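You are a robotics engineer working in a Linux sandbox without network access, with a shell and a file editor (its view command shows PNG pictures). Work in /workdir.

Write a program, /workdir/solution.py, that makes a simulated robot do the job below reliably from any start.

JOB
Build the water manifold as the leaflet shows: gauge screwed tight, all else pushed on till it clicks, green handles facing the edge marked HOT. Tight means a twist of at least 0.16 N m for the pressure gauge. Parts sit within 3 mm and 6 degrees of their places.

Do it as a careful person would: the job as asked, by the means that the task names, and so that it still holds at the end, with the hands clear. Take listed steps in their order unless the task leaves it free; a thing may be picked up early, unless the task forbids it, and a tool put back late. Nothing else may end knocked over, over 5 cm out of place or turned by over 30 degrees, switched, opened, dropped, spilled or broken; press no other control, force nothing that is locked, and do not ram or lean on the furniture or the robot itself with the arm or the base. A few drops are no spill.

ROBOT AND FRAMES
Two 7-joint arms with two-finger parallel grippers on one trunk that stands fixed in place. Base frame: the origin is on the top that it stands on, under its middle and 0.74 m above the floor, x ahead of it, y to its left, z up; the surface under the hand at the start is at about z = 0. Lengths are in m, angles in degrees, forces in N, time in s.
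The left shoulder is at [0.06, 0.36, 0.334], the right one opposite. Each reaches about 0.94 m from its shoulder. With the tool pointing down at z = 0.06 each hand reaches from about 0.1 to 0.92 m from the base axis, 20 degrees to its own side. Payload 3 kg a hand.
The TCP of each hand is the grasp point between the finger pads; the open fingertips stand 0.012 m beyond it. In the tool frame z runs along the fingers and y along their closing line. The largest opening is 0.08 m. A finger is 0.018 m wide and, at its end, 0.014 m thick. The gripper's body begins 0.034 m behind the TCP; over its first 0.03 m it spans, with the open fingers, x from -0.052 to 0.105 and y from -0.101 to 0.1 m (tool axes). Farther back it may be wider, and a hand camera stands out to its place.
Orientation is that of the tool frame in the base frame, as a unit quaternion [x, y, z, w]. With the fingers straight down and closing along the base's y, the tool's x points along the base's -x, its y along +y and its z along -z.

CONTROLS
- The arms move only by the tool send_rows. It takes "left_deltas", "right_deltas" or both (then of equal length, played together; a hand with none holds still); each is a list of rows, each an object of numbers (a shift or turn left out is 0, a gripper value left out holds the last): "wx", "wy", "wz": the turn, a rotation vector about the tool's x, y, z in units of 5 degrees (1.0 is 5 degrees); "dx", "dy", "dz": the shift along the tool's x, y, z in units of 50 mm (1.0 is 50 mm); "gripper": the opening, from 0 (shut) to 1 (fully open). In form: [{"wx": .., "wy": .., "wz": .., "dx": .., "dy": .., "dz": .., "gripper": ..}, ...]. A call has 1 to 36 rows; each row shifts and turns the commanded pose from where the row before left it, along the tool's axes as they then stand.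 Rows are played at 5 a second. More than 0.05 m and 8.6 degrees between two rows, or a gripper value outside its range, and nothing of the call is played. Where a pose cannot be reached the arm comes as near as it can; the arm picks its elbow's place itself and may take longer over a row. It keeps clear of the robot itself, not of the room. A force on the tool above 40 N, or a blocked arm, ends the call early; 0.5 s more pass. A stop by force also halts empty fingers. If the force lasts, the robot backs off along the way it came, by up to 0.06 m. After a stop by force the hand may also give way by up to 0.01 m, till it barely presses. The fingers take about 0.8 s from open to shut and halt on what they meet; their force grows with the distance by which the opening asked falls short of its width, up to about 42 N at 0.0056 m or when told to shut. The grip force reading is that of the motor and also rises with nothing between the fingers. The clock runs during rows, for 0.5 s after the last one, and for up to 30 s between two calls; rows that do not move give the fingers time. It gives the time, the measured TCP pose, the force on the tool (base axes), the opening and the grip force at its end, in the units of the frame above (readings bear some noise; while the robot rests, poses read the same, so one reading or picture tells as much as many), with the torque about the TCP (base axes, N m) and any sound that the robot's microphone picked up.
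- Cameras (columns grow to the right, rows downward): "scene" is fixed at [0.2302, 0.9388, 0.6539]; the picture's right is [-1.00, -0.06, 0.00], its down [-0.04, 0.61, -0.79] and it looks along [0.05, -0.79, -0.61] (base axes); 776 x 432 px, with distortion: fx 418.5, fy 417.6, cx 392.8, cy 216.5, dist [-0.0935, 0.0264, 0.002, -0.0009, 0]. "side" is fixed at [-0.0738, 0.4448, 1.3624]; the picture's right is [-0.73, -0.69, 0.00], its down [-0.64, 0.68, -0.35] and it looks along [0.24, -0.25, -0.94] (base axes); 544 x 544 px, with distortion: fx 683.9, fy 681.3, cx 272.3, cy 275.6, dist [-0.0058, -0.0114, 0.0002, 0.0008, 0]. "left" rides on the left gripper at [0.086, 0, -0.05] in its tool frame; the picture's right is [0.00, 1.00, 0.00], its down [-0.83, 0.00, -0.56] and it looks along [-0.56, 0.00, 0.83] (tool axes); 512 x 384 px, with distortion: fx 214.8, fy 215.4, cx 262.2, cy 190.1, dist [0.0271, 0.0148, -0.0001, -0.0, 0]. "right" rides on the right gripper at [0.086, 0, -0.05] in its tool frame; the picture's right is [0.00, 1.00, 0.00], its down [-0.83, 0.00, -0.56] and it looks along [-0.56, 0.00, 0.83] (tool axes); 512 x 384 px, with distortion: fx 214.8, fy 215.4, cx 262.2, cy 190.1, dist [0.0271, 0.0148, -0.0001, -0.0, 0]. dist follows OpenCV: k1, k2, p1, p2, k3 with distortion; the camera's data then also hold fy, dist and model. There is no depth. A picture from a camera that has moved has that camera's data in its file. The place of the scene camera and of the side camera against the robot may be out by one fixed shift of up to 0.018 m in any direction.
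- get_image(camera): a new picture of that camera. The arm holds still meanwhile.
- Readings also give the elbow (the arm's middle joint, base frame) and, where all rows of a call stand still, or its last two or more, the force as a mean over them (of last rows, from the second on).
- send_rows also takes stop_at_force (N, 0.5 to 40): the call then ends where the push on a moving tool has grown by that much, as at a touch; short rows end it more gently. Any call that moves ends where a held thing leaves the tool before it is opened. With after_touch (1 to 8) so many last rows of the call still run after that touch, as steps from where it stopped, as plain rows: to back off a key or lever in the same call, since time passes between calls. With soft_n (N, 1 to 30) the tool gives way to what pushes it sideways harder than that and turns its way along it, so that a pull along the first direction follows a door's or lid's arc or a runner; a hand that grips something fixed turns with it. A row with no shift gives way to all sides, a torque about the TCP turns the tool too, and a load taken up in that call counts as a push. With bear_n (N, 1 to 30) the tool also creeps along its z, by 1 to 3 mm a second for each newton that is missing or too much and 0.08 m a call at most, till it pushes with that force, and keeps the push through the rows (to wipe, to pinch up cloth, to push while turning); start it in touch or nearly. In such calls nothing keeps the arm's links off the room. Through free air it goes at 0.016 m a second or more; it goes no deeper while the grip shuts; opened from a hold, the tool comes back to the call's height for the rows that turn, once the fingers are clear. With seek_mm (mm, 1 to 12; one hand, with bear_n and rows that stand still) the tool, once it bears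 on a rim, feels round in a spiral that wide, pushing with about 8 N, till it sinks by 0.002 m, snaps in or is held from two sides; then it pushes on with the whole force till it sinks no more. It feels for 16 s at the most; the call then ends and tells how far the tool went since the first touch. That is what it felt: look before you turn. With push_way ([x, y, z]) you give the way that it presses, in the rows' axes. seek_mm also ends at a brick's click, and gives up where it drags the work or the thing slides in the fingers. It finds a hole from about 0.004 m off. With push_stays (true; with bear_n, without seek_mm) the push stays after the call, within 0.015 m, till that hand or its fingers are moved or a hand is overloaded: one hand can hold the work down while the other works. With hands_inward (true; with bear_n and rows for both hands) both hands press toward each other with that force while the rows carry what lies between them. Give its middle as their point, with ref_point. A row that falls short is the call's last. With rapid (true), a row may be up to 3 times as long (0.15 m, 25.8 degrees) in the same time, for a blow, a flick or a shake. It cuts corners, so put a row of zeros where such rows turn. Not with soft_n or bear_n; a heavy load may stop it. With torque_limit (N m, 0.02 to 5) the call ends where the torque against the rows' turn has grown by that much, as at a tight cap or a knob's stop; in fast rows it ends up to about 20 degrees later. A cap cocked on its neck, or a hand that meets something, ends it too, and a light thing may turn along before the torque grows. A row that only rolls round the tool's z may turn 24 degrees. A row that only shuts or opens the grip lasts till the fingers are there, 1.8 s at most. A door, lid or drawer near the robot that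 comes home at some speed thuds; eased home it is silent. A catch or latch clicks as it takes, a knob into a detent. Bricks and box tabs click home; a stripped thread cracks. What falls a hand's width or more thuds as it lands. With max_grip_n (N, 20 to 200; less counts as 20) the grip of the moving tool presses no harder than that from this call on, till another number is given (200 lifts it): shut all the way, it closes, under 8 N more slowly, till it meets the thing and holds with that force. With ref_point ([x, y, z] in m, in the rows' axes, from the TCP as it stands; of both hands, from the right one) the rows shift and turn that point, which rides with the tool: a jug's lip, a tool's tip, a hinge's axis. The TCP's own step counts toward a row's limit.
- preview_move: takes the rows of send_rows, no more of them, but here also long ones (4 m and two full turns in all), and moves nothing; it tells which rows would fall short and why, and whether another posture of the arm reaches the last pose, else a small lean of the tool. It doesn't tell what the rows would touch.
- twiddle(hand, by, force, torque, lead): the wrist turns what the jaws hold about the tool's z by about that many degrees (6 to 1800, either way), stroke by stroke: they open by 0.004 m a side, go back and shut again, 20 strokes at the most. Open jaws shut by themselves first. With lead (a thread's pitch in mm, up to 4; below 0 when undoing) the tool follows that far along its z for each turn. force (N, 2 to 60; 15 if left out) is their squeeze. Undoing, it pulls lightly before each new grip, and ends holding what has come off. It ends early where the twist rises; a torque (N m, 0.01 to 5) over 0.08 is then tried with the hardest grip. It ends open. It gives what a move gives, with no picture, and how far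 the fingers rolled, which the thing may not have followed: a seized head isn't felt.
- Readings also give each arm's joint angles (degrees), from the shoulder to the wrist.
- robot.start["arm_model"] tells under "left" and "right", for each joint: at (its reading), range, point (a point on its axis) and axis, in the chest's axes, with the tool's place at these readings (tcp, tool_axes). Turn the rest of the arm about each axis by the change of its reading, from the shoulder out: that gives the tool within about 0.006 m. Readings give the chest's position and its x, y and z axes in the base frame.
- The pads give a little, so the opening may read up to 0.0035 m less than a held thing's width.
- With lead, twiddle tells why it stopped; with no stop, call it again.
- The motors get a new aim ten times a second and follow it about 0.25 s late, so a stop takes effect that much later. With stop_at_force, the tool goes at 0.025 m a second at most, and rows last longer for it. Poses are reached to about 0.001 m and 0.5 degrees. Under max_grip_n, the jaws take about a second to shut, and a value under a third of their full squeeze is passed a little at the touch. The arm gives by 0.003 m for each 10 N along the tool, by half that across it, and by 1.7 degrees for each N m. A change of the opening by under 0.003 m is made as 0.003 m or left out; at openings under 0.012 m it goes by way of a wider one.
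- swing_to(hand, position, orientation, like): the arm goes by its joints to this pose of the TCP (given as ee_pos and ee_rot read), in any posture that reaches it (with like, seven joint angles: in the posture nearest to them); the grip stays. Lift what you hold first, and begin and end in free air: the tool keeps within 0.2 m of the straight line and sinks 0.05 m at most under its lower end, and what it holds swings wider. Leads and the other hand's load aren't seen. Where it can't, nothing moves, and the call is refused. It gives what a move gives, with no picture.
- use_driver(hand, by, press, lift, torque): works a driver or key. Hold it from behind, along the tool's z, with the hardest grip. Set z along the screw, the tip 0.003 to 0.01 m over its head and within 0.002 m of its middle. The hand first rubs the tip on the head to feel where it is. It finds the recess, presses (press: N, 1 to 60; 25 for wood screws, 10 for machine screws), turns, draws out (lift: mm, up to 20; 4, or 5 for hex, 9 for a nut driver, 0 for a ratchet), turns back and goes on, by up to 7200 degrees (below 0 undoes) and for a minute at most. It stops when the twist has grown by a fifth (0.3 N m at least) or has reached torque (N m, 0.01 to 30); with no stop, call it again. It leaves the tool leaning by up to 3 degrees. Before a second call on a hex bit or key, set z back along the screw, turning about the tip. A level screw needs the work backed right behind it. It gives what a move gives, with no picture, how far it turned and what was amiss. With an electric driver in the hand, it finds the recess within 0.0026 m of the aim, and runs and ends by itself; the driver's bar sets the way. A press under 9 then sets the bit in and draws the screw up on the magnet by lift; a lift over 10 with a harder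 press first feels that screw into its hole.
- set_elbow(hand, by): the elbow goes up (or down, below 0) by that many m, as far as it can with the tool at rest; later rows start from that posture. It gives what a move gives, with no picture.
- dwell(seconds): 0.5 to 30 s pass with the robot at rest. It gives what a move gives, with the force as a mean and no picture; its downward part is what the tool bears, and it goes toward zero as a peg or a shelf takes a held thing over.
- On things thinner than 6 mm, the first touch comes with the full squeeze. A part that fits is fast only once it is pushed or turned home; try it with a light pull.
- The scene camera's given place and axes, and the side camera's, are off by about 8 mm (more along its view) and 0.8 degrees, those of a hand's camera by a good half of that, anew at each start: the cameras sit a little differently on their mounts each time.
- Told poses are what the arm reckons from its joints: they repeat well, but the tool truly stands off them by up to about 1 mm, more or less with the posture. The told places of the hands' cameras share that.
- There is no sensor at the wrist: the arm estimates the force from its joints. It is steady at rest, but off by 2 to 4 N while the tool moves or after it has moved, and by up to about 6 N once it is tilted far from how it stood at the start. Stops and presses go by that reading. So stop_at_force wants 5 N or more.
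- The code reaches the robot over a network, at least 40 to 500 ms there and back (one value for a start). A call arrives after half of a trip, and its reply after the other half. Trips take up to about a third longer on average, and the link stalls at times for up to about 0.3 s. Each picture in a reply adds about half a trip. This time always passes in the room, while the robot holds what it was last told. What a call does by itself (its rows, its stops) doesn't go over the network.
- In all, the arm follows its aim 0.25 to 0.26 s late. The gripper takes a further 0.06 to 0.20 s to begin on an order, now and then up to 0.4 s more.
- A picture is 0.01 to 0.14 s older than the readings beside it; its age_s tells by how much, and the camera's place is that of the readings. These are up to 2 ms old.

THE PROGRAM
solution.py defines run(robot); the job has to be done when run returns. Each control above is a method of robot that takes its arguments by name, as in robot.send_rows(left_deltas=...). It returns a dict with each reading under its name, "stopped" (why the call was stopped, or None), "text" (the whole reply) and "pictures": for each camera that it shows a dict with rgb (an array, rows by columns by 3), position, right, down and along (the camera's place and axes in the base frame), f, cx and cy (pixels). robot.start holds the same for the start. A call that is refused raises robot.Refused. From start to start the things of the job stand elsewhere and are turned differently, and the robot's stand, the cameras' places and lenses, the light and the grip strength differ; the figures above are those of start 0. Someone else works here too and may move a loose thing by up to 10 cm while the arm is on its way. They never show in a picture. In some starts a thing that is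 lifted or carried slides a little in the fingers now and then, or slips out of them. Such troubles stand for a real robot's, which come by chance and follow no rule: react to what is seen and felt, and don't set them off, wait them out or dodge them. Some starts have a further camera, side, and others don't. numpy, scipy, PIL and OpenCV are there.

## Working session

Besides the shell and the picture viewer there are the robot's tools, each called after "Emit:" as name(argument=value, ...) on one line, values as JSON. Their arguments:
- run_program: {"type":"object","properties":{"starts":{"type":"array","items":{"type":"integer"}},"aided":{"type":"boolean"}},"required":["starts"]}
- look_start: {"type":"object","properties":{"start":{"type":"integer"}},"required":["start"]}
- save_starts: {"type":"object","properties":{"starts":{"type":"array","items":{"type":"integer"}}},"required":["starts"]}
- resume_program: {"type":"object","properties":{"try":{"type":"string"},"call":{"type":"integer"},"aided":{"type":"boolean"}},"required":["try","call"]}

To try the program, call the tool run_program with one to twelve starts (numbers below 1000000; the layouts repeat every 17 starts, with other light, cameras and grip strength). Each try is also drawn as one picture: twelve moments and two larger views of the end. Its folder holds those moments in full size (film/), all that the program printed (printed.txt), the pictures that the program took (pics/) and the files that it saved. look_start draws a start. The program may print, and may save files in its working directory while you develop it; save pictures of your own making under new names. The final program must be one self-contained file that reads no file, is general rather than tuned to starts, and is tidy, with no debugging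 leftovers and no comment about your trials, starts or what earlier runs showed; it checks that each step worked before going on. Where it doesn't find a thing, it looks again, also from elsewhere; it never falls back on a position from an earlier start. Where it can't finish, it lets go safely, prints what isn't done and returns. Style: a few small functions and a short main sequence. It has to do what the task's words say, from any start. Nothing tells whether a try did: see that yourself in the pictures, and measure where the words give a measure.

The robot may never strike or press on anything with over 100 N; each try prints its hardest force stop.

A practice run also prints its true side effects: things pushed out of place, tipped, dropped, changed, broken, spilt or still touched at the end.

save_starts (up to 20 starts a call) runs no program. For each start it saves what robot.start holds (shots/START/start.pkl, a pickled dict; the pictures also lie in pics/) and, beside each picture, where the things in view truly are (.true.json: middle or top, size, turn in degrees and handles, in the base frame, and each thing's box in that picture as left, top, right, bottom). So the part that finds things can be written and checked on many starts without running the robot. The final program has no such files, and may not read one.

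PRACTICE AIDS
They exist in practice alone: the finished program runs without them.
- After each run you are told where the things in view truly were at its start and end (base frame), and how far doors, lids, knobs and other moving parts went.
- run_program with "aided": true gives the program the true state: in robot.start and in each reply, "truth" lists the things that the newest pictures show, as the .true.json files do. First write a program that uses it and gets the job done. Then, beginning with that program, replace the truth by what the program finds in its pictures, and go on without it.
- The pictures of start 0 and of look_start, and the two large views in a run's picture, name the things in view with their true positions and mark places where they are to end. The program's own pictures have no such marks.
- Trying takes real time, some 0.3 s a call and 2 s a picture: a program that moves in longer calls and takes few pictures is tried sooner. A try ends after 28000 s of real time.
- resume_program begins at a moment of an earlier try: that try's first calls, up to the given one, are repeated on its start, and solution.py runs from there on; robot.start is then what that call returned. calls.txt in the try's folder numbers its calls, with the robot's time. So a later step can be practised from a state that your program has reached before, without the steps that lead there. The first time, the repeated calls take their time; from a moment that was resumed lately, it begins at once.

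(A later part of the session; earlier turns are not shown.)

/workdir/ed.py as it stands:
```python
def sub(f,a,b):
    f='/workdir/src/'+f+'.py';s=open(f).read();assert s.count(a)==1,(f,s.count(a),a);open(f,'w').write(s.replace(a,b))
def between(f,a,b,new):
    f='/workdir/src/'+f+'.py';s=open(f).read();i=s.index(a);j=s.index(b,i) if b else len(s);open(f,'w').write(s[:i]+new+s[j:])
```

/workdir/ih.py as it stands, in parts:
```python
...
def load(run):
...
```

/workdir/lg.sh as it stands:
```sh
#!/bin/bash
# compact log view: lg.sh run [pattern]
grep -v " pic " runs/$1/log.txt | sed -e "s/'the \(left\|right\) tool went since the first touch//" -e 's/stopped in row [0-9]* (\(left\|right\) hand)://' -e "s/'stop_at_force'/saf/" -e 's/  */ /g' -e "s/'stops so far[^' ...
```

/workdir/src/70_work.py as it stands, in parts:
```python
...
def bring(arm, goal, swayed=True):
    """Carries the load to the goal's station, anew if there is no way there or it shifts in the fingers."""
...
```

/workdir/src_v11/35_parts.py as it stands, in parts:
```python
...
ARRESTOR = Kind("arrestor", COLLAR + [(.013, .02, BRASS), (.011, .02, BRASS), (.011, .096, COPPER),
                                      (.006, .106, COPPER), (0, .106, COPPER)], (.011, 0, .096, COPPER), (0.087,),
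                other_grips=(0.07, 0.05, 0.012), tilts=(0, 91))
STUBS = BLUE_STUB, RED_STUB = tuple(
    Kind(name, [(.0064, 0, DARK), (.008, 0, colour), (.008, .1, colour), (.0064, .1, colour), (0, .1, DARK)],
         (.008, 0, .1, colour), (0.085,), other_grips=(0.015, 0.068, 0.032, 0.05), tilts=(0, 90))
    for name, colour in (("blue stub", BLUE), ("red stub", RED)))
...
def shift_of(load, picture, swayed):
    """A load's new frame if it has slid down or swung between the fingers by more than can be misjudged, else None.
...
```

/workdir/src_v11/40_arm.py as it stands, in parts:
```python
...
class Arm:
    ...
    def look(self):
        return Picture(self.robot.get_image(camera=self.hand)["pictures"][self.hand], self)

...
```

Emit:
run_program(starts=[1,3,6,8,11,14], aided=true)

```text
start 1: the program ran to its end; ended at 879 s after 382 calls; force stops 0; side effects: none; picture: runs/048_start1/film.png
truly, at the start (base frame, m): copper hammer arrestor middle [0.235, -0.195, 0.053], turned -98.0 degrees; green-handled valve middle [0.132, -0.027, 0.03], turned -58.0 degrees; red pipe stub middle [0.23, 0.58, 0.05], turned -90.0 degrees; brass end stop middle [0.244, 0.461, 0.015], turned -90.0 degrees; green-handled valve middle [0.105, -0.109, 0.03], turned -62.0 degrees; red pipe stub middle [0.285, 0.53, 0.05], turned -90.0 degrees; green-handled valve middle [0.231, -0.053, 0.03], turned -95.0 degrees; red pipe stub middle [0.34, 0.58, 0.05], turned -90.0 degrees; brass end stop middle [0.303, 0.458, 0.015], turned -65.0 degrees; copper hammer arrestor middle [0.3, -0.195, 0.053], turned -98.0 degrees; green-handled valve middle [0.297, -0.062, 0.03], turned -70.0 degrees; blue pipe stub middle [0.23, 0.53, 0.05], turned -90.0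 degrees; green-handled valve middle [0.477, -0.054, 0.03], turned -62.0 degrees; blue pipe stub middle [0.285, 0.58, 0.05], turned -90.0 degrees; green-handled valve middle [0.408, -0.115, 0.03], turned -72.0 degrees; blue pipe stub middle [0.34, 0.53, 0.05], turned -90.0 degrees
truly, at the end (base frame, m): copper hammer arrestor middle [0.235, -0.195, 0.053], turned -98.0 degrees; green-handled valve middle [0.132, -0.027, 0.03], turned -58.0 degrees; red pipe stub middle [0.23, 0.58, 0.05], turned -90.0 degrees; brass end stop middle [0.267, 0.045, 0.075], turned 135.0 degrees; green-handled valve middle [0.105, -0.109, 0.03], turned -62.0 degrees; red pipe stub middle [0.285, 0.53, 0.05], turned -90.0 degrees; green-handled valve middle [0.231, -0.053, 0.03], turned -95.0 degrees; red pipe stub middle [0.499, 0.604, 0.008], turned -59.0 degrees; brass end stop middle [0.363, 0.103, 0.075], turned 115.0 degrees; copper hammer arrestor middle [0.3, -0.195, 0.053], turned -98.0 degrees; green-handled valve middle [0.297, -0.062, 0.03], turned -70.0 degrees; blue pipe stub middle [0.23, 0.53, 0.05], turned -90.0 degrees; green-handled valve middle [0.477, -0.054, 0.03], turned -62.0 degrees; blue pipe stub middle [0.285, 0.58, 0.05], turned -90.0 degrees; green-handled valve middle [0.408, -0.115, 0.03], turned -72.0 degrees; blue pipe stub middle [0.34, 0.53, 0.05], turned -90.0 degrees
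HOOK end stop [-0.005  0.04   0.12 ]
Setback: dropped on purpose
Setback: the red stub does not go into its rack
Setback: the red stub is not where it was
Not done: valve on cold port 2, valve on cold port 3, valve on cold port 4, valve on hot port 2, valve on hot port 4, valve on hot port 5, arrestor on cold port 1, arrestor on hot port 1, blue stub on cold port 2, blue stub on cold port 3, blue stub on cold port 4, red stub on hot port 2, red stub on hot port 4, red stub on hot port 5

start 3: the program ran to its end; ended at 1633 s after 701 calls; force stops 1, the hardest at 40 N; side effects: none; picture: runs/048_start3/film.png
truly, at the start (base frame, m): copper hammer arrestor middle [0.235, -0.195, 0.053], turned -98.0 degrees; green-handled valve middle [0.12, -0.017, 0.03], turned -90.0 degrees; red pipe stub middle [0.23, 0.58, 0.05], turned -90.0 degrees; brass end stop middle [0.209, 0.446, 0.015], turned -64.0 degrees; green-handled valve middle [0.222, -0.116, 0.03], turned -102.0 degrees; red pipe stub middle [0.285, 0.53, 0.05], turned -90.0 degrees; green-handled valve middle [0.28, -0.053, 0.03], turned -90.0 degrees; red pipe stub middle [0.34, 0.58, 0.05], turned -90.0 degrees; brass end stop middle [0.299, 0.441, 0.015], turned -99.0 degrees; copper hammer arrestor middle [0.3, -0.195, 0.053], turned -98.0 degrees; green-handled valve middle [0.208, -0.047, 0.03], turned -125.0 degrees; blue pipe stub middle [0.23, 0.53, 0.05], turned -90.0 degrees; green-handled valve middle [0.485, -0.02, 0.03], turned -54.0 degrees; blue pipe stub middle [0.285, 0.58, 0.05], turned -90.0 degrees; green-handled valve middle [0.483, -0.095, 0.03], turned -128.0 degrees; blue pipe stub middle [0.34, 0.53, 0.05], turned -90.0 degrees
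truly, at the end (base frame, m): copper hammer arrestor middle [0.235, -0.195, 0.053], turned -98.0 degrees; green-handled valve middle [0.357, 0.161, 0.09], turned -89.0 degrees; red pipe stub middle [0.23, 0.58, 0.05], turned -90.0 degrees; brass end stop middle [0.267, 0.045, 0.075], turned -154.0 degrees; green-handled valve middle [0.261, 0.103, 0.09], turned -89.0 degrees; red pipe stub middle [0.285, 0.53, 0.05], turned -90.0 degrees; green-handled valve middle [0.261, 0.277, 0.09], turned -90.0 degrees; red pipe stub middle [0.341, 0.58, 0.05], turned -101.0 degrees; brass end stop middle [0.267, 0.219, 0.075], turned -158.0 degrees; copper hammer arrestor middle [0.3, -0.195, 0.053], turned -98.0 degrees; green-handled valve middle [0.358, 0.219, 0.09], turned -90.0 degrees; blue pipe stub middle [0.23, 0.53, 0.05], turned -90.0 degrees; green-handled valve middle [0.357, 0.277, 0.09], turned -89.0 degrees; blue pipe stub middle [0.285, 0.58, 0.05], turned -90.0 degrees; green-handled valve middle [0.262, 0.161, 0.09], turned -89.0 degrees; blue pipe stub middle [0.34, 0.53, 0.05], turned -90.0 degrees
HOOK valve [-0.02   0.062  0.12 ]
Setback: dropped on purpose
Setback: the right hand met something
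Setback: the right hand met something
Not done: arrestor on cold port 1, arrestor on hot port 1, blue stub on cold port 2, blue stub on cold port 3, blue stub on cold port 4, red stub on hot port 2, red stub on hot port 4, red stub on hot port 5

start 6: the program ran to its end; ended at 1186 s after 571 calls; force stops 0; side effects: none; picture: runs/048_start6/film.png
truly, at the start (base frame, m): copper hammer arrestor middle [0.235, -0.195, 0.053], turned -98.0 degrees; green-handled valve middle [0.099, 0.022, 0.03], turned -129.0 degrees; red pipe stub middle [0.23, 0.58, 0.05], turned -90.0 degrees; brass end stop middle [0.207, 0.459, 0.015], turned -119.0 degrees; green-handled valve middle [0.156, -0.124, 0.03], turned -117.0 degrees; red pipe stub middle [0.285, 0.53, 0.05], turned -90.0 degrees; green-handled valve middle [0.262, -0.048, 0.03], turned -77.0 degrees; red pipe stub middle [0.34, 0.58, 0.05], turned -90.0 degrees; brass end stop middle [0.261, 0.468, 0.015], turned -101.0 degrees; copper hammer arrestor middle [0.3, -0.195, 0.053], turned -98.0 degrees; green-handled valve middle [0.248, -0.135, 0.03], turned -100.0 degrees; blue pipe stub middle [0.23, 0.53, 0.05], turned -90.0 degrees; green-handled valve middle [0.347, -0.063, 0.03], turned -70.0 degrees; blue pipe stub middle [0.285, 0.58, 0.05], turned -90.0 degrees; green-handled valve middle [0.437, -0.086, 0.03], turned -69.0 degrees; blue pipe stub middle [0.34, 0.53, 0.05], turned -90.0 degrees
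truly, at the end (base frame, m): copper hammer arrestor middle [0.235, -0.195, 0.053], turned -98.0 degrees; green-handled valve middle [0.262, 0.277, 0.09], turned -92.0 degrees; red pipe stub middle [0.23, 0.58, 0.05], turned -90.0 degrees; brass end stop middle [0.267, 0.045, 0.075], turned 138.0 degrees; green-handled valve middle [0.357, 0.161, 0.09], turned -89.0 degrees; red pipe stub middle [0.285, 0.53, 0.05], turned -90.0 degrees; green-handled valve middle [0.261, 0.161, 0.091], turned -90.0 degrees; red pipe stub middle [0.341, 0.58, 0.05], turned -80.0 degrees; brass end stop middle [0.267, 0.219, 0.075], turned -41.0 degrees; copper hammer arrestor middle [0.3, -0.195, 0.053], turned -78.0 degrees; green-handled valve middle [0.261, 0.103, 0.09], turned -88.0 degrees; blue pipe stub middle [0.23, 0.53, 0.05], turned -90.0 degrees; green-handled valve middle [0.357, 0.22, 0.09], turned -91.0 degrees; blue pipe stub middle [0.285, 0.58, 0.05], turned -90.0 degrees; green-handled valve middle [0.357, 0.277, 0.09], turned -89.0 degrees; blue pipe stub middle [0.34, 0.53, 0.05], turned -90.0 degrees
HOOK valve [0.002 0.092 0.12 ]
Setback: dropped on purpose
Not done: arrestor on cold port 1, arrestor on hot port 1, blue stub on cold port 2, blue stub on cold port 3, blue stub on cold port 4, red stub on hot port 2, red stub on hot port 4, red stub on hot port 5

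start 8: the program ran to its end; ended at 1498 s after 725 calls; force stops 0; side effects: none; picture: runs/048_start8/film.png
truly, at the start (base frame, m): copper hammer arrestor middle [0.235, -0.195, 0.053], turned -98.0 degrees; green-handled valve middle [0.091, 0.036, 0.03], turned -101.0 degrees; red pipe stub middle [0.23, 0.58, 0.05], turned -90.0 degrees; brass end stop middle [0.212, 0.462, 0.015], turned -95.0 degrees; green-handled valve middle [0.136, -0.058, 0.03], turned -55.0 degrees; red pipe stub middle [0.285, 0.53, 0.05], turned -90.0 degrees; green-handled valve middle [0.199, -0.082, 0.03], turned -88.0 degrees; red pipe stub middle [0.34, 0.58, 0.05], turned -90.0 degrees; brass end stop middle [0.267, 0.451, 0.015], turned -90.0 degrees; copper hammer arrestor middle [0.3, -0.195, 0.053], turned -98.0 degrees; green-handled valve middle [0.289, -0.123, 0.03], turned -71.0 degrees; blue pipe stub middle [0.23, 0.53, 0.05], turned -90.0 degrees; green-handled valve middle [0.47, -0.07, 0.03], turned -88.0 degrees; blue pipe stub middle [0.285, 0.58, 0.05], turned -90.0 degrees; green-handled valve middle [0.39, -0.116, 0.03], turned -66.0 degrees; blue pipe stub middle [0.34, 0.53, 0.05], turned -90.0 degrees
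truly, at the end (base frame, m): copper hammer arrestor middle [0.235, -0.195, 0.053], turned -98.0 degrees; green-handled valve middle [0.261, 0.161, 0.09], turned -92.0 degrees; red pipe stub middle [0.23, 0.58, 0.05], turned -90.0 degrees; brass end stop middle [0.267, 0.219, 0.075], turned -31.0 degrees; green-handled valve middle [0.261, 0.277, 0.09], turned -90.0 degrees; red pipe stub middle [0.285, 0.53, 0.05], turned -90.0 degrees; green-handled valve middle [0.358, 0.219, 0.091], turned -90.0 degrees; red pipe stub middle [0.341, 0.581, 0.05], turned -80.0 degrees; brass end stop middle [0.267, 0.045, 0.075], turned 135.0 degrees; copper hammer arrestor middle [0.3, -0.195, 0.053], turned -79.0 degrees; green-handled valve middle [0.357, 0.161, 0.09], turned -91.0 degrees; blue pipe stub middle [0.23, 0.53, 0.05], turned -90.0 degrees; green-handled valve middle [0.261, 0.103, 0.09], turned -91.0 degrees; blue pipe stub middle [0.285, 0.58, 0.05], turned -90.0 degrees; green-handled valve middle [0.357, 0.277, 0.09], turned -90.0 degrees; blue pipe stub middle [0.34, 0.53, 0.05], turned -90.0 degrees
HOOK valve [-0.017  0.047  0.12 ]
Setback: dropped on purpose
Not done: arrestor on cold port 1, arrestor on hot port 1, blue stub on cold port 2, blue stub on cold port 3, blue stub on cold port 4, red stub on hot port 2, red stub on hot port 4, red stub on hot port 5

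start 11: the program ran to its end; ended at 625 s after 271 calls; force stops 0; side effects: none; picture: runs/048_start11/film.png
truly, at the start (base frame, m): copper hammer arrestor middle [0.235, -0.195, 0.053], turned -98.0 degrees; green-handled valve middle [0.092, 0.02, 0.03], turned -95.0 degrees; red pipe stub middle [0.23, 0.58, 0.05], turned -90.0 degrees; brass end stop middle [0.193, 0.449, 0.015], turned -86.0 degrees; green-handled valve middle [0.187, -0.053, 0.03], turned -96.0 degrees; red pipe stub middle [0.285, 0.53, 0.05], turned -90.0 degrees; green-handled valve middle [0.286, -0.044, 0.03], turned -88.0 degrees; red pipe stub middle [0.34, 0.58, 0.05], turned -90.0 degrees; brass end stop middle [0.422, 0.427, 0.015], turned -97.0 degrees; copper hammer arrestor middle [0.3, -0.195, 0.053], turned -98.0 degrees; green-handled valve middle [0.242, -0.108, 0.03], turned -116.0 degrees; blue pipe stub middle [0.23, 0.53, 0.05], turned -90.0 degrees; green-handled valve middle [0.411, -0.066, 0.03], turned -56.0 degrees; blue pipe stub middle [0.285, 0.58, 0.05], turned -90.0 degrees; green-handled valve middle [0.316, -0.115, 0.03], turned -73.0 degrees; blue pipe stub middle [0.34, 0.53, 0.05], turned -90.0 degrees
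truly, at the end (base frame, m): copper hammer arrestor middle [0.235, -0.195, 0.053], turned -98.0 degrees; green-handled valve middle [0.092, 0.02, 0.03], turned -95.0 degrees; red pipe stub middle [0.23, 0.58, 0.05], turned -90.0 degrees; brass end stop middle [0.267, 0.045, 0.075], turned 166.0 degrees; green-handled valve middle [0.187, -0.053, 0.03], turned -96.0 degrees; red pipe stub middle [0.285, 0.53, 0.05], turned -90.0 degrees; green-handled valve middle [0.286, -0.044, 0.03], turned -88.0 degrees; red pipe stub middle [0.341, 0.58, 0.05], turned -100.0 degrees; brass end stop middle [0.267, 0.219, 0.075], turned 96.0 degrees; copper hammer arrestor middle [0.3, -0.195, 0.053], turned -98.0 degrees; green-handled valve middle [0.242, -0.108, 0.03], turned -116.0 degrees; blue pipe stub middle [0.23, 0.53, 0.05], turned -90.0 degrees; green-handled valve middle [0.411, -0.066, 0.03], turned -56.0 degrees; blue pipe stub middle [0.285, 0.58, 0.05], turned -90.0 degrees; green-handled valve middle [0.316, -0.115, 0.03], turned -73.0 degrees; blue pipe stub middle [0.34, 0.53, 0.05], turned -90.0 degrees
HOOK end stop [-0.011 -0.072  0.12 ]
Setback: dropped on purpose
Not done: valve on cold port 2, valve on cold port 3, valve on cold port 4, valve on hot port 2, valve on hot port 4, valve on hot port 5, arrestor on cold port 1, arrestor on hot port 1, blue stub on cold port 2, blue stub on cold port 3, blue stub on cold port 4, red stub on hot port 2, red stub on hot port 4, red stub on hot port 5

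start 14: the program ran to its end; ended at 1649 s after 698 calls; force stops 0; side effects: none; picture: runs/048_start14/film.png
truly, at the start (base frame, m): copper hammer arrestor middle [0.235, -0.195, 0.053], turned -98.0 degrees; green-handled valve middle [0.126, -0.035, 0.03], turned -72.0 degrees; red pipe stub middle [0.23, 0.58, 0.05], turned -90.0 degrees; brass end stop middle [0.145, 0.455, 0.015], turned -58.0 degrees; green-handled valve middle [0.191, -0.073, 0.03], turned -99.0 degrees; red pipe stub middle [0.285, 0.53, 0.05], turned -90.0 degrees; green-handled valve middle [0.291, -0.062, 0.03], turned -83.0 degrees; red pipe stub middle [0.34, 0.58, 0.05], turned -90.0 degrees; brass end stop middle [0.265, 0.451, 0.015], turned -77.0 degrees; copper hammer arrestor middle [0.3, -0.195, 0.053], turned -98.0 degrees; green-handled valve middle [0.282, -0.125, 0.03], turned -105.0 degrees; blue pipe stub middle [0.23, 0.53, 0.05], turned -90.0 degrees; green-handled valve middle [0.429, -0.086, 0.03], turned -122.0 degrees; blue pipe stub middle [0.285, 0.58, 0.05], turned -90.0 degrees; green-handled valve middle [0.45, -0.028, 0.03], turned -63.0 degrees; blue pipe stub middle [0.34, 0.53, 0.05], turned -90.0 degrees
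truly, at the end (base frame, m): copper hammer arrestor middle [0.235, -0.195, 0.053], turned -98.0 degrees; green-handled valve middle [0.262, 0.277, 0.09], turned -89.0 degrees; red pipe stub middle [0.23, 0.58, 0.05], turned -90.0 degrees; brass end stop middle [0.267, 0.219, 0.075], turned 32.0 degrees; green-handled valve middle [0.357, 0.219, 0.09], turned -89.0 degrees; red pipe stub middle [0.285, 0.53, 0.05], turned -90.0 degrees; green-handled valve middle [0.261, 0.162, 0.09], turned -91.0 degrees; red pipe stub middle [0.34, 0.58, 0.05], turned -90.0 degrees; brass end stop middle [0.267, 0.045, 0.075], turned 164.0 degrees; copper hammer arrestor middle [0.3, -0.195, 0.053], turned -80.0 degrees; green-handled valve middle [0.262, 0.103, 0.091], turned -92.0 degrees; blue pipe stub middle [0.23, 0.53, 0.05], turned -90.0 degrees; green-handled valve middle [0.357, 0.161, 0.09], turned -92.0 degrees; blue pipe stub middle [0.285, 0.58, 0.05], turned -90.0 degrees; green-handled valve middle [0.358, 0.277, 0.09], turned -90.0 degrees; blue pipe stub middle [0.452, 0.579, 0.008], turned -131.0 degrees
Setback: the blue stub does not go into its rack
Setback: the blue stub is not where it was
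Setback: the valve slipped out of the right hand
HOOK valve [-0.004 -0.075  0.12 ]
Setback: dropped on purpose
Setback: the valve is not where it was
Not done: arrestor on cold port 1, arrestor on hot port 1, blue stub on cold port 2, blue stub on cold port 3, blue stub on cold port 4, red stub on hot port 2, red stub on hot port 4, red stub on hot port 5
```

```bash
cd /workdir; ./lg.sh 048_start1 . 170 | awk '/HOOK/{f=1} f' | grep -v "^## odd" | grep -E "^##|send" | awk '/stick/{g=1} g' | head -70; echo ======; ./lg.sh 048_start14 . 170 | awk '/stick/{f=1} f' | grep -v "^## odd" | head -48
```

```text
## stick left red stub
175 send l g0.40 t461 [267.7 45.6 130.8] F [-1.5 -1.4 -1.4] w 0.0323 0.1 
## hover red stub 0.319 [0.341 0.58 0. ] | est [340.4 580.3 0. ] 90.0 true ipe stub [340. 580. 50.] -90.0 0
180 send l t468 [341.3 579.9 140.1] F [1.6 1.8 2.2] w 0.0323 0.1 
181 send l {saf: 12} t470 [340.8 580.2 85.2] F [0.8 0.9 1.8] w 0.0323 0.1 
182 send l g0.00 t472 [340.7 580.1 85.2] F [1. 0.9 1.9] w 0.0153 28.2 
183 send l {saf: 12} t474 [340.7 579.9 139.9] F [1.3 2.2 0.7] w 0.0153 28.0 
## shift red stub -1.5 -10.5 0.39
## load red stub SLID TRUE [-0.1 0.1 -0.2] tilt 0
## shift red stub -0.5 0.0 0.369
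## load red stub TRUE [-6.2 2.1 -0.7] tilt 15
196 send l {saf: 12} t494 [305.7 201.9 105.9] F [2.7 3.5 2.4] w 0.0153 28.3 
197 send l {saf: 12} t497 [305.9 236.1 106.6] F [2.2 0.1 1.7] w 0.0153 28.2 
198 send l t498 [305.8 232.2 106.3] F [2.2 3.7 1.8] w 0.0153 28.0 
199 send l {saf: 24} t500 [305.4 232.3 156.4] F [ 1.4 2.1 -0.2] w 0.0153 27.5 
## followed [0.312 0.259 0.033] 0.46 | est [316.1 266.7 30.3] 94.8
## shift red stub -0.5 0.0 0.403
## load red stub TRUE [-5.4 -1.4 -0.6] tilt 13
209 send l {saf: 12} t517 [309.3 241.3 106.1] F [0.9 2.3 3.2] w 0.0153 27.8 
210 send l {saf: 12} t520 [308.7 275.9 105.5] F [1.1 2.1 2.1] w 0.0153 28.3 
211 send l t520 [308.3 271.9 105.6] F [1.8 4.2 2.5] w 0.0153 27.9 
212 send l {saf: 24} t523 [308.7 272.2 156.2] F [2.1 3.1 1.6] w 0.0153 28.4 
## followed [0.316 0.297 0.03 ] 0.465 | est [315.8 292.4 28.9] 267.2
## shift red stub -0.5 0.0 0.378
## load red stub TRUE [-5.2 -1.5 -0.4] tilt 13
222 send l {saf: 12} t542 [309.2 268.7 105.8] F [2.1 2.4 3.3] w 0.0153 27.5 
223 send l {saf: 12} t545 [309.3 302.2 105.9] F [ 4.8 -0.9 2.5] w 0.0153 28.0 
224 send l t546 [307.9 299.3 106. ] F [1.3 4.1 2.4] w 0.0153 27.7 
225 send l {saf: 24} t548 [308.5 299.4 155.8] F [0.6 2.5 0.6] w 0.0153 28.0 
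## followed [0.316 0.322 0.029] 0.454 | est [318.9 317.8 26.4] -85.2
## shift red stub -0.5 0.0 0.388
## load red stub TRUE [-5.8 0.2 -0.4] tilt 13
235 send l {saf: 12} t564 [312.4 292.3 105.6] F [0.5 2.7 3. ] w 0.0153 28.0 
236 send l {saf: 12} t567 [312.4 327.6 106. ] F [1. 2.7 2.8] w 0.0153 28.5 
237 send l t568 [311.9 323.6 105.8] F [0.9 3.5 2.6] w 0.0153 27.5 
238 send l {saf: 24} t571 [312.1 323.7 156.2] F [1.8 2.6 0. ] w 0.0153 28.1 
## followed [0.319 0.348 0.026] 0.398 | est [322.1 347. 27.2] 50.6
## shift red stub -0.5 0.0 0.382
## load red stub TRUE [-5.7 -1.1 -0.2] tilt 13
248 send l {saf: 12} t585 [315. 324. 106.2] F [1.9 2.6 3.4] w 0.0153 28.2 
249 send l {saf: 12} t588 [314.6 358.4 105.5] F [1.3 1.6 1.7] w 0.0153 28.0 
250 send l t589 [314.6 353.7 105.6] F [0.8 3.9 1.3] w 0.0153 27.9 
251 send l {saf: 24} t592 [314.4 354.1 155.7] F [1.5 2.5 1.1] w 0.0153 28.1 
## followed [0.322 0.377 0.027] 0.418 | est [325.3 373.1 30.4] 266.6
## OFF left [ 16. -1. -30. 139. 4. 78. 3.] [-14. 0. 14. -0. 0. 0. -0.]
## OFF left [ 16. 1. -43. 136. 3. 82. 1.] [-21. -0. 21. -0. -0. 0. 0.]
## shift red stub -0.5 0.0 0.401
## load red stub TRUE [-4.4 -3.7 -1. ] tilt 9
## put down [0.34 0.58 0. ] 0.108
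264 send l {saf: 12} t611 [340.4 580.1 113.3] F [0.8 2.8 3.3] w 0.0153 28.0 
265 send l {saf: 6} t613 [340.7 580.5 106.7] F [1.4 2.4 3.6] w 0.0153 27.5 [' FORCE']
266 send l {'bear_n': 8, 'seek_mm': 4} t630 [341.8 582.1 105. ] F [ 0.1 5.5 11. ] w 0.0153 28.2 [: [0.001, 0.002, -0.0015]']
## TROUBLE the red stub does not go into its rack 
267 send l {saf: 24} t633 [340.7 581.4 151.8] F [1. 2.4 0.3] w 0.0153 28.0 
## shift red stub -2.5 0.0 0.424
## load red stub TRUE [-6.6 -2.1 1.2] tilt 11
## put down [0.467 0.58 0. ] 0.108
272 send l {saf: 12} t641 [466.8 580.1 93.7] F [3.4 3. 2.7] w 0.0153 27.8 
273 send l {saf: 6} t643 [467.4 580.5 83.6] F [2.7 2.1 3.8] w 0.0153 27.8 [' FORCE']
274 send l g0.40 t644 [466.2 580.2 83.3] F [2.5 2.8 2.4] w 0.0323 0.0 
275 send l {saf: 24} t647 [466.9 580.2 153.5] F [1. 3.3 0.9] w 0.0323 0.0 
## followed [0.467 0.58 0. ] 0.256 | est [476. 590.1 0. ] 90.0 true ipe stub [499. 604. 8.] -59.0 90
## followed [0.467 0.58 0. ] 0.247 | est [462.2 580. 0. ] 90.0 true ipe stub [499. 604. 8.] -59.0 90
## followed [0.467 0.58 0. ] 0.197 | est [470.7 583.2 0. ] 90.0 true ipe stub [499. 604. 8.] -59.0 90
## TROUBLE the red stub is not where it was 
## OFF left [ 9. -0. -37. 147. 2. 34. -85.] [-46. 0. 46. -0. -0. 0. 0.]
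## OFF left [ 56. 2. -84. 146. 4. 34. -141.] [-13. -1. 13. -0. -2. -0. 2.]
## OFF left [ 18. 0. -46. 146. 1. 34. -84.] [ 24. 1. -24. -0. 1. 0. -1.]
## OFF left [ -7. -0. -20. 147. 1. 34. -28.] [ 48. -0. -48. -0. -0. 0. 0.]
## OFF left [-32. -1. 6. 147. 1. 34. 27.] [ 15. 0. -15. 0. -0. -0. -0.]
======
## stick left blue stub
129 send l g0.40 t383 [265.9 45. 130.8] F [-1.6 -0.9 2.5] w 0.032 0.0 
## hover blue stub 0.314 [0.339 0.53 0. ] | est [338. 529.2 0. ] 90.0 true ipe stub [340. 530. 50.] -90.0 0
134 send l t392 [338.4 528.9 140.1] F [-1.5 0.1 0.4] w 0.032 0.1 
135 send l {saf: 12} t395 [337.8 529. 85.3] F [-1. 0.9 1. ] w 0.032 0.1 
136 send l g0.00 t397 [337.7 528.9 85.2] F [-1.1 0.8 1.1] w 0.0152 32.3 
137 send l {saf: 12} t400 [337.4 529. 140.2] F [-0.3 0.2 0.2] w 0.015 31.6 
## TREE 14
## shift blue stub 13.5 -16.5 0.444
## load blue stub SLID TRUE [ 0.1 0. -12.4] tilt 23
## TREE 63
## shift blue stub 0.5 0.0 0.387
## load blue stub TRUE [-4.9 1.2 5.3] tilt 38
158 send l {saf: 12} t435 [180.2 417.8 94.5] F [ 0. 4. -0.1] w 0.015 32.1 
159 send l {saf: 12} t439 [189.5 451.1 94.6] F [0.3 4.5 0.1] w 0.015 32.3 
160 send l t440 [188.1 447.9 94.5] F [0. 4.5 0.6] w 0.015 31.9 
161 send l {saf: 24} t442 [188.4 447.1 144.8] F [-0.1 3.6 0.6] w 0.015 31.8 
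## followed [0.152 0.483 0. ] 0.413 | est [158.4 475.5 0. ] 90.0 true end stop [159. 476. 15.] -73.0 0
## shift blue stub -0.5 0.0 0.487
## load blue stub TRUE [-3.9 -5.1 2.2] tilt 9
## put down [0.338 0.529 0. ] 0.041
170 send l {saf: 12} t458 [338. 528.4 128.6] F [-1.5 2.4 -0.9] w 0.015 31.8 
171 send l {saf: 6} t460 [337.5 528.8 118.8] F [-1.4 0.5 1.2] w 0.015 32.1 [' FORCE']
172 send l {'bear_n': 8, 'seek_mm': 4} t478 [341.1 530.4 116.9] F [-4.8 5.5 8.3] w 0.0151 32.4 [: [0.0032, 0.0014, -0.0019]']
## TROUBLE the blue stub does not go into its rack 
173 send l {saf: 24} t480 [340.2 529. 164.6] F [-2.8 0.6 0.2] w 0.0151 32.2 
## shift blue stub -1.5 0.0 0.487
## load blue stub TRUE [-8.2 -2.1 3.9] tilt 11
## put down [0.463 0.531 0. ] 0.041
177 send l {saf: 12} t488 [462.6 531.2 108.2] F [-1.3 1.6 -0.5] w 0.0151 32.3 
178 send l {saf: 6} t491 [462.6 531.1 95.1] F [-0.4 3. -0.8] w 0.0151 32.4 [' FORCE']
179 send l g0.40 t492 [462.6 531.1 95. ] F [-0.4 2.9 -1.3] w 0.0322 0.1 
180 send l {saf: 24} t496 [461.5 530.5 165.3] F [-3.9 1.7 0.5] w 0.0322 0.0 
## followed [0.463 0.531 0. ] 0.285 | est [457.9 531. 0. ] 90.0 true ipe stub [497. 544. 8.] -70.0 90
## followed [0.463 0.531 0. ] 0.275 | est [473.2 536.3 0. ] 90.0 true ipe stub [497. 544. 8.] -70.0 90
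## followed [0.463 0.531 0. ] 0.245 | est [465.1 533. 0. ] 90.0 true ipe stub [497. 544. 8.] -70.0 90
## followed [0.463 0.531 0. ] 0.244 | est [469.1 535.5 0. ] 90.0 true ipe stub [497. 544. 8.] -70.0 90
## TROUBLE the blue stub is not where it was 
## OFF left [ 2. 0. -26. 146. 2. 34. -81.] [-33. -0. 33. 0. -0. -0. 0.]
## OFF left [ 9. 1. -33. 145. 1. 34. -80.] [ 18. 0. -18. 0. 1. -0. -0.]
## OFF left [ -9. 1. -15. 146. 1. 34. -25.] [ 35. 0. -35. -0. 1. 0. -1.]
## OFF left [-26. 0. 3. 146. 0. 34. 31.] [ 52. 0. -52. 0. 1. -0. -1.]
## OFF left [-44. -0. 21. 146. 0. 34. 87.] [ 69. -0. -69. 0. 0. -0. 0.]
## frames blue stub 22492
## rough blue stub 0.634 [0.201 0.52 0.061] 19.482
## frames blue stub 1020
## found blue stub 0.213 mid [260.7 556.7 65.4] axis [0.48 0.52 0.7 ] x [ 0.36 0.61 -0.7 ]
## rough blue stub 0.536 [0.497 0.545 0.008] 90.0
```

```bash
cd /workdir && for d in runs/0[34]*; do [ -f $d/log.txt ] && grep -E "^## (shift|load) (red|blue) stub" $d/log.txt | awk -v d=$(basename $d) '/shift/{s=$5" "$6" "$7; sw=$6; next} /TRUE/{ sub(/.*TRUE/,""); line=s" |"$0; if(p){print "      next:",line; p=0}; t=$0; gsub(/[][]/," ",t); split(t,a," "); if(sw>3||sw<-3){print d,line; p=1} else if ((a[1]^2+a[2]^2)>16) print d,"(unflagged)",line}'; done | head -60; grep -c "shift .* stub" runs/0[34]*/log.txt | awk -F: '{s+=$2} END{print s}'; grep -n "note" src/35_parts.py
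```

```text
038_start101 -2.5 -10.5 0.386 | [1.1 0.1 9.6]  tilt 10
      next: 0.5 0.0 0.411 | [-4.5  1.2  9.7]  tilt 25
038_start101 (unflagged) 0.5 0.0 0.411 | [-4.5  1.2  9.7]  tilt 25
038_start101 (unflagged) 1.5 0.0 0.469 | [-8.2 -3.   7.8]  tilt 5
038_start101 (unflagged) 0.5 0.0 0.514 | [-6.8 -2.4  7.8]  tilt 4
048_start1 -1.5 -10.5 0.39 | [-0.1  0.1 -0.2]  tilt 0
      next: -0.5 0.0 0.369 | [-6.2  2.1 -0.7]  tilt 15
048_start1 (unflagged) -0.5 0.0 0.369 | [-6.2  2.1 -0.7]  tilt 15
048_start1 (unflagged) -0.5 0.0 0.403 | [-5.4 -1.4 -0.6]  tilt 13
048_start1 (unflagged) -0.5 0.0 0.378 | [-5.2 -1.5 -0.4]  tilt 13
048_start1 (unflagged) -0.5 0.0 0.388 | [-5.8  0.2 -0.4]  tilt 13
048_start1 (unflagged) -0.5 0.0 0.382 | [-5.7 -1.1 -0.2]  tilt 13
048_start1 (unflagged) -0.5 0.0 0.401 | [-4.4 -3.7 -1. ]  tilt 9
048_start1 (unflagged) -2.5 0.0 0.424 | [-6.6 -2.1  1.2]  tilt 11
048_start14 13.5 -16.5 0.444 | [  0.1   0.  -12.4]  tilt 23
      next: 0.5 0.0 0.387 | [-4.9  1.2  5.3]  tilt 38
048_start14 (unflagged) 0.5 0.0 0.387 | [-4.9  1.2  5.3]  tilt 38
048_start14 (unflagged) -0.5 0.0 0.487 | [-3.9 -5.1  2.2]  tilt 9
048_start14 (unflagged) -1.5 0.0 0.487 | [-8.2 -2.1  3.9]  tilt 11
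285
288:    note("shift", load.kind.name, slide.flat[best] * 1e3, swing.flat[best], fits.flat[best])
```

```bash
cd /workdir && for d in runs/0[234]*; do [ -f $d/log.txt ] && grep -E "^## load (red|blue) stub.*TRUE" $d/log.txt | awk -v d=$(basename $d) '{t=$0; sub(/.*TRUE/,"",t); gsub(/[][]/," ",t); split(t,a," "); if((a[1]^2+a[2]^2)>9 || a[3]^2>9) print d,$0}'; done | grep -v 048_ | cut -c1-110 | head -50; sed -n 268,292p src/35_parts.py; grep -n swayed src/*.py
```

```text
021_start4 ## load blue stub SLID TRUE [  0.8  -0.7 -12.1]  tilt 0
022_start15 ## load red stub  TRUE [ 3.2 -1.9  0.3]  tilt 30
022_start15 ## load red stub SLID TRUE [ 3.9 -0.2 -2.1]  tilt 23
022_start15 ## load red stub  TRUE [-1.1 -1.2  9.5]  tilt 7
022_start5 ## load red stub SLID TRUE [ 7.4  0.5 -3. ]  tilt 17
022_start5 ## load red stub SLID TRUE [ 8.6 -2.1 11.6]  tilt 15
022_start5 ## load red stub  TRUE [-1.3  0.3 18.8]  tilt 15
026_start11 ## load red stub SLID TRUE [ 3.5  1.6 -0.6]  tilt 7
026_start11 ## load red stub  TRUE [4.  0.8 7.4]  tilt 7
026_start11 ## load red stub  TRUE [-0.2  0.   7.6]  tilt 2
026_start13 ## load blue stub SLID TRUE [  0.6   0.1 -24.1]  tilt 0
026_start13 ## load red stub SLID TRUE [  0.3   0.6 -12.8]  tilt 0
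026_start13 ## load red stub  TRUE [ 0.9 -1.3  6.2]  tilt 0
026_start16 ## load red stub SLID TRUE [  0.5  -0.9 -17.9]  tilt 0
026_start16 ## load red stub SLID TRUE [  0.5   0.3 -22.9]  tilt 1
027_start6 ## load red stub  TRUE [ 0.1 -0.2  3.7]  tilt 3
027_start6 ## load red stub  TRUE [ 0.1 -0.2  3.8]  tilt 0
029_start56 ## load red stub SLID TRUE [ 7.8  0.6 -2.7]  tilt 17
029_start56 ## load red stub  TRUE [10.6  0.6  1.3]  tilt 17
029_start56 ## load red stub  TRUE [10.2 -2.4  1.6]  tilt 17
029_start56 ## load red stub  TRUE [10.1  2.4  4.7]  tilt 1
029_start56 ## load red stub  TRUE [4.6 7.5 7.2]  tilt 14
029_start56 ## load red stub  TRUE [8.2 6.1 7.2]  tilt 17
029_start66 ## load red stub SLID TRUE [ -3.1   0.6 -15.4]  tilt 6
029_start66 ## load red stub  TRUE [-2.9 -1.   1.3]  tilt 6
029_start66 ## load red stub  TRUE [-3.1  0.4  1.4]  tilt 5
030_start76 ## load red stub  TRUE [-1.7 -0.3  8.6]  tilt 3
030_start76 ## load red stub  TRUE [-2.1 -0.4  8.7]  tilt 0
030_start78 ## load blue stub SLID TRUE [  0.8  -0.  -20.3]  tilt 1
031_start79 ## load blue stub SLID TRUE [  0.8   0.5 -19.6]  tilt 1
032_start79 ## load blue stub SLID TRUE [  0.7   0.6 -19.8]  tilt 1
038_start101 ## load red stub  TRUE [ 2.2 -1.9  8.6]  tilt 25
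038_start101 ## load red stub  TRUE [ 0.7 -0.3  8.9]  tilt 10
038_start101 ## load red stub  TRUE [-0.   0.2  9.4]  tilt 10
038_start101 ## load red stub SLID TRUE [1.1 0.1 9.6]  tilt 10
038_start101 ## load red stub  TRUE [-4.5  1.2  9.7]  tilt 25
038_start101 ## load red stub  TRUE [-8.2 -3.   7.8]  tilt 5
038_start101 ## load red stub  TRUE [-6.8 -2.4  7.8]  tilt 4
038_start101 ## load red stub  TRUE [-2.5  0.4  4.2]  tilt 0
045_start113 ## load red stub  TRUE [0.8 0.  3.8]  tilt 3
045_start113 ## load red stub  TRUE [ 0.5 -0.3  3.2]  tilt 0
045_start113 ## load blue stub SLID TRUE [-0.6  0.  -9.1]  tilt 0
045_start113 ## load blue stub  TRUE [-0.3 -0.   4.4]  tilt 0
045_start119 ## load blue stub SLID TRUE [ -0.2  -0.3 -14.8]  tilt 0
045_start119 ## load blue stub  TRUE [-0.3 -0.6  4.1]  tilt 0
    return refine(part.kind, shifted(part.frame, by), [picture], level(part.middle + by), [reach, reach, 0, 0, 0, spin],
                  lenient=0.5 * part.on_end)


def shift_of(load, picture, swayed):
    """A load's new frame if it has slid down or swung between the fingers by more than can be misjudged, else None.

    A stub's swing shows only if it is wide, and is looked for only if the stub may have hung out of plumb.
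    """
    down, along = picture.tool[:3, :3].T @ -UP, load.frame[:3, 2]
    way = np.sign(along @ down) * along if abs(along @ down) > 0.7 else down
    may_swing = load.tilt < 168 and (load.kind is ARRESTOR or load.kind in STUBS and swayed)
    slide, swing = np.meshgrid(np.arange(-0.0035, 0.028, 0.001), np.arange(-30, 31, 1.5) if may_swing else [0.0])
    frames = np.array([pose(np.zeros(3), turn([0, 1, 0], degrees)) @ shifted(load.frame, length * way)
                       for length, degrees in zip(slide.flat, swing.flat)])
    fits = likeness(load.kind, frames, [picture.of_load()], 0.001, 0.4).reshape(slide.shape)
    doubt = 0.8 * np.abs(slide) + np.abs(swing) / 1500
    if load.kind in STUBS:
        doubt += np.where(np.abs(swing) > 10, 0.035, np.abs(swing))
    best = (ndimage.gaussian_filter(fits, 0.7) - doubt).argmax()
    note("shift", load.kind.name, slide.flat[best] * 1e3, swing.flat[best], fits.flat[best])
    return frames[best] if slide.flat[best] > 0.003 or abs(swing.flat[best]) > 3 else None
src/35_parts.py:272:def shift_of(load, picture, swayed):
src/35_parts.py:279:    may_swing = load.tilt < 168 and (load.kind is ARRESTOR or load.kind in STUBS and swayed)
src/70_work.py:62:def bring(arm, goal, swayed=True):
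src/70_work.py:70:            frame = shift_of(arm.load, arm.look(), swayed)
src/70_work.py:169:    home = bring(arm, partial(seat, place=place), swayed=False).tool
```

```bash
cd /workdir && python - <<'E'
from ed import sub
sub('35_parts','''def shift_of(load, picture, swayed):
    """A load's new frame if it has slid down or swung between the fingers by more than can be misjudged, else None.

    A stub's swing shows only if it is wide, and is looked for only if the stub may have hung out of plumb.
    """
''','''def shift_of(load, picture):
    """A load's new frame if it has slid down or swung between the fingers by more than can be misjudged, else None."""
''')
sub('35_parts','''load.tilt < 168 and (load.kind is ARRESTOR or load.kind in STUBS and swayed)''','''load.kind is ARRESTOR and load.tilt < 168''')
sub('35_parts','''    if load.kind in STUBS:
        doubt += np.where(np.abs(swing) > 10, 0.035, np.abs(swing))
''','')
sub('70_work','def bring(arm, goal, swayed=True):','def bring(arm, goal):')
sub('70_work','arm.look(), swayed)','arm.look())')
sub('70_work',', swayed=False)',')')
E
./lg.sh 048_start3 . 150 | awk '/HOOK/{f=1} f' | grep -vE "^## (OFF|frames|rough|shift|TREE)" | awk '/## fit/{exit} 1' | head -75; ./lg.sh 048_start3 "40|limit" 220 | grep -i -B0 "too\|limit\|exceed" | head
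```

```text
## HOOK valve [-0.02 0.062 0.12 ]
## TROUBLE dropped on purpose 
## found valve 0.463 mid [296.3 252.4 49. ] axis [0. 0. 1.] x [1. 0.01 0. ]
## found valve 0.369 mid [295.7 242.2 51.4] axis [0.03 0.38 0.92] x [ 0.97 0.21 -0.12]
## found valve 0.369 mid [295.3 262.1 51.3] axis [ 0.04 -0.36 0.93] x [ 0.97 -0.2 -0.12]
## found valve 0.34 mid [302.8 244.7 50.7] axis [-0.23 0.27 0.93] x [ 0.75 0.66 -0.01]
## odd []
224 send r g0.52 t593 [286. 227.8 135.9] F [-0.3 -0.1 0.6] w 0.0422 0.2 
## hover valve 0.409 [ 0.489 -0.015 0. ] | est [490. -15.9 0. ] -52.5 true ed valve [485. -20. 30.] -54.0 0
230 send r t605 [490.2 -15.4 109.9] F [-0.1 -1.1 -0.9] w 0.0422 0.1 
231 send r {saf: 12} t609 [489.7 -15.7 40.1] F [-0.6 -0.3 -0.6] w 0.0422 0.1 
232 send r g0.00 t610 [489.6 -15.6 40.5] F [-1.6 -0.5 0. ] w 0.0263 40.3 
233 send r {saf: 12} t614 [489.8 -16.2 109.7] F [-1.5 1. -2.8] w 0.0263 40.2 
661 send r g0.00 t1564 [305.3 342.9 70.5] F [ 0.8 -0.3 1.2] w 0.0244 40.0 [' the force on the tool passed its limit at 40 N (the readings are from after the stop)']
```

```bash
cd /workdir && ./lg.sh 048_start3 "^## (fit|stick|put|followed|TROUBLE|odd|hover valve)|limit|FORCE" 190 | awk '/dropped on/{f=1} f' | grep -v "odd \[\]" | tail -42;  ./lg.sh 048_start3 . 190 | grep -B7 -A5 "^661 send"
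```

```text
## TROUBLE dropped on purpose 
## hover valve 0.409 [ 0.489 -0.015 0. ] | est [490. -15.9 0. ] -52.5 true ed valve [485. -20. 30.] -54.0 0
## fit right valve on cold port 2
## hover valve 0.427 [ 0.213 -0.049 0. ] | est [213.2 -49.7 -0. ] 235.2 true ed valve [208. -47. 30.] -125.0 0
## fit left valve on cold port 3
## hover valve 0.408 [ 0.125 -0.016 0. ] | est [125.7 -16.7 -0. ] 259.4 true ed valve [120. -17. 30.] -90.0 0
## fit left valve on cold port 4
## hover valve 0.411 [ 0.285 -0.052 0. ] | est [285.7 -52.9 0. ] 269.5 true ed valve [280. -53. 30.] -90.0 0
## fit right valve on hot port 2
## hover valve 0.439 [ 0.228 -0.117 0. ] | est [ 227.8 -116.5 0. ] 258.4 true ed valve [ 222. -116. 30.] -102.0 0
## fit left valve on hot port 5
## stick left red stub
## followed [0.296 0.282 0.019] 0.441 | est [300.1 283.2 18. ] 83.5 true ed valve [307. 282. 48.] 84.0 0
## followed [0.3 0.313 0.018] 0.525 | est [300.1 313.4 18. ] 78.6 true ed valve [307. 312. 48.] 80.0 0
## followed [0.3 0.343 0.018] 0.52 | est [302.5 342.7 18. ] 68.9 true ed valve [309. 340. 48.] 67.0 0
## put down [0.34 0.58 0. ] 0.03
509 send l {saf: 6} t1154 [340.5 580.3 84.8] F [ 0.1 -0.6 1. ] w 0.0152 39.7 [' FORCE']
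## followed [0.34 0.58 0. ] 0.339 | est [339.8 580.5 0. ] 90.0 true ipe stub [341. 580. 50.] -101.0 0
## hover valve 0.447 [0.303 0.343 0.018] | est [303.7 342.8 18. ] 75.1 true ed valve [309. 340. 48.] 67.0 0
522 send r {saf: 12} t1181 [303.3 342.5 69.9] F [-1.1 -0.6 2.4] w 0.0422 0.1 [' FORCE']
## TROUBLE the right hand met something 
## hover valve 0.52 [0.303 0.343 0.019] | est [303.4 343.1 19. ] 69.4 true ed valve [309. 340. 48.] 67.0 0
571 send r {saf: 12} t1338 [303.5 343.1 70.3] F [-0.9 0.4 1.2] w 0.0422 0.0 [' FORCE']
## TROUBLE the right hand met something 
## hover valve 0.527 [0.303 0.343 0.019] | est [304. 343.1 19. ] 69.3 true ed valve [309. 340. 48.] 67.0 0
661 send r g0.00 t1564 [305.3 342.9 70.5] F [ 0.8 -0.3 1.2] w 0.0244 40.0 [' the force on the tool passed its limit at 40 N (the readings are from after the stop)']
## fit right valve on hot port 4
## found valve 0.358 mid [299. 333.5 52.2] axis [0.16 0.35 0.92] x [ 0.98 -0.16 -0.11]
## odd []
653 send r g0.52 t1546 [333.6 305. 124.9] F [-0.3 0. 0.3] w 0.0422 0.0 
## TREE 10
## hover valve 0.527 [0.303 0.343 0.019] | est [304. 343.1 19. ] 69.3 true ed valve [309. 340. 48.] 67.0 0
659 send r t1559 [304.5 342.7 137.5] F [ 0.3 -0.4 0.9] w 0.0422 0.0 
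660 send r {saf: 12} t1562 [305.3 343.2 70.4] F [-0.4 -2. 4.4] w 0.0422 0.0 
661 send r g0.00 t1564 [305.3 342.9 70.5] F [ 0.8 -0.3 1.2] w 0.0244 40.0 [' the force on the tool passed its limit at 40 N (the readings are from after the stop)']
662 send r {saf: 12} t1568 [304.7 344.1 140. ] F [-1.6 -0.1 -0.6] w 0.0244 39.7 
## fit right valve on hot port 4
## TREE 106
## shift valve 0.5 0.0 0.497
## load valve TRUE [ 0.5 0. -1.1] -2 tilt 1
```

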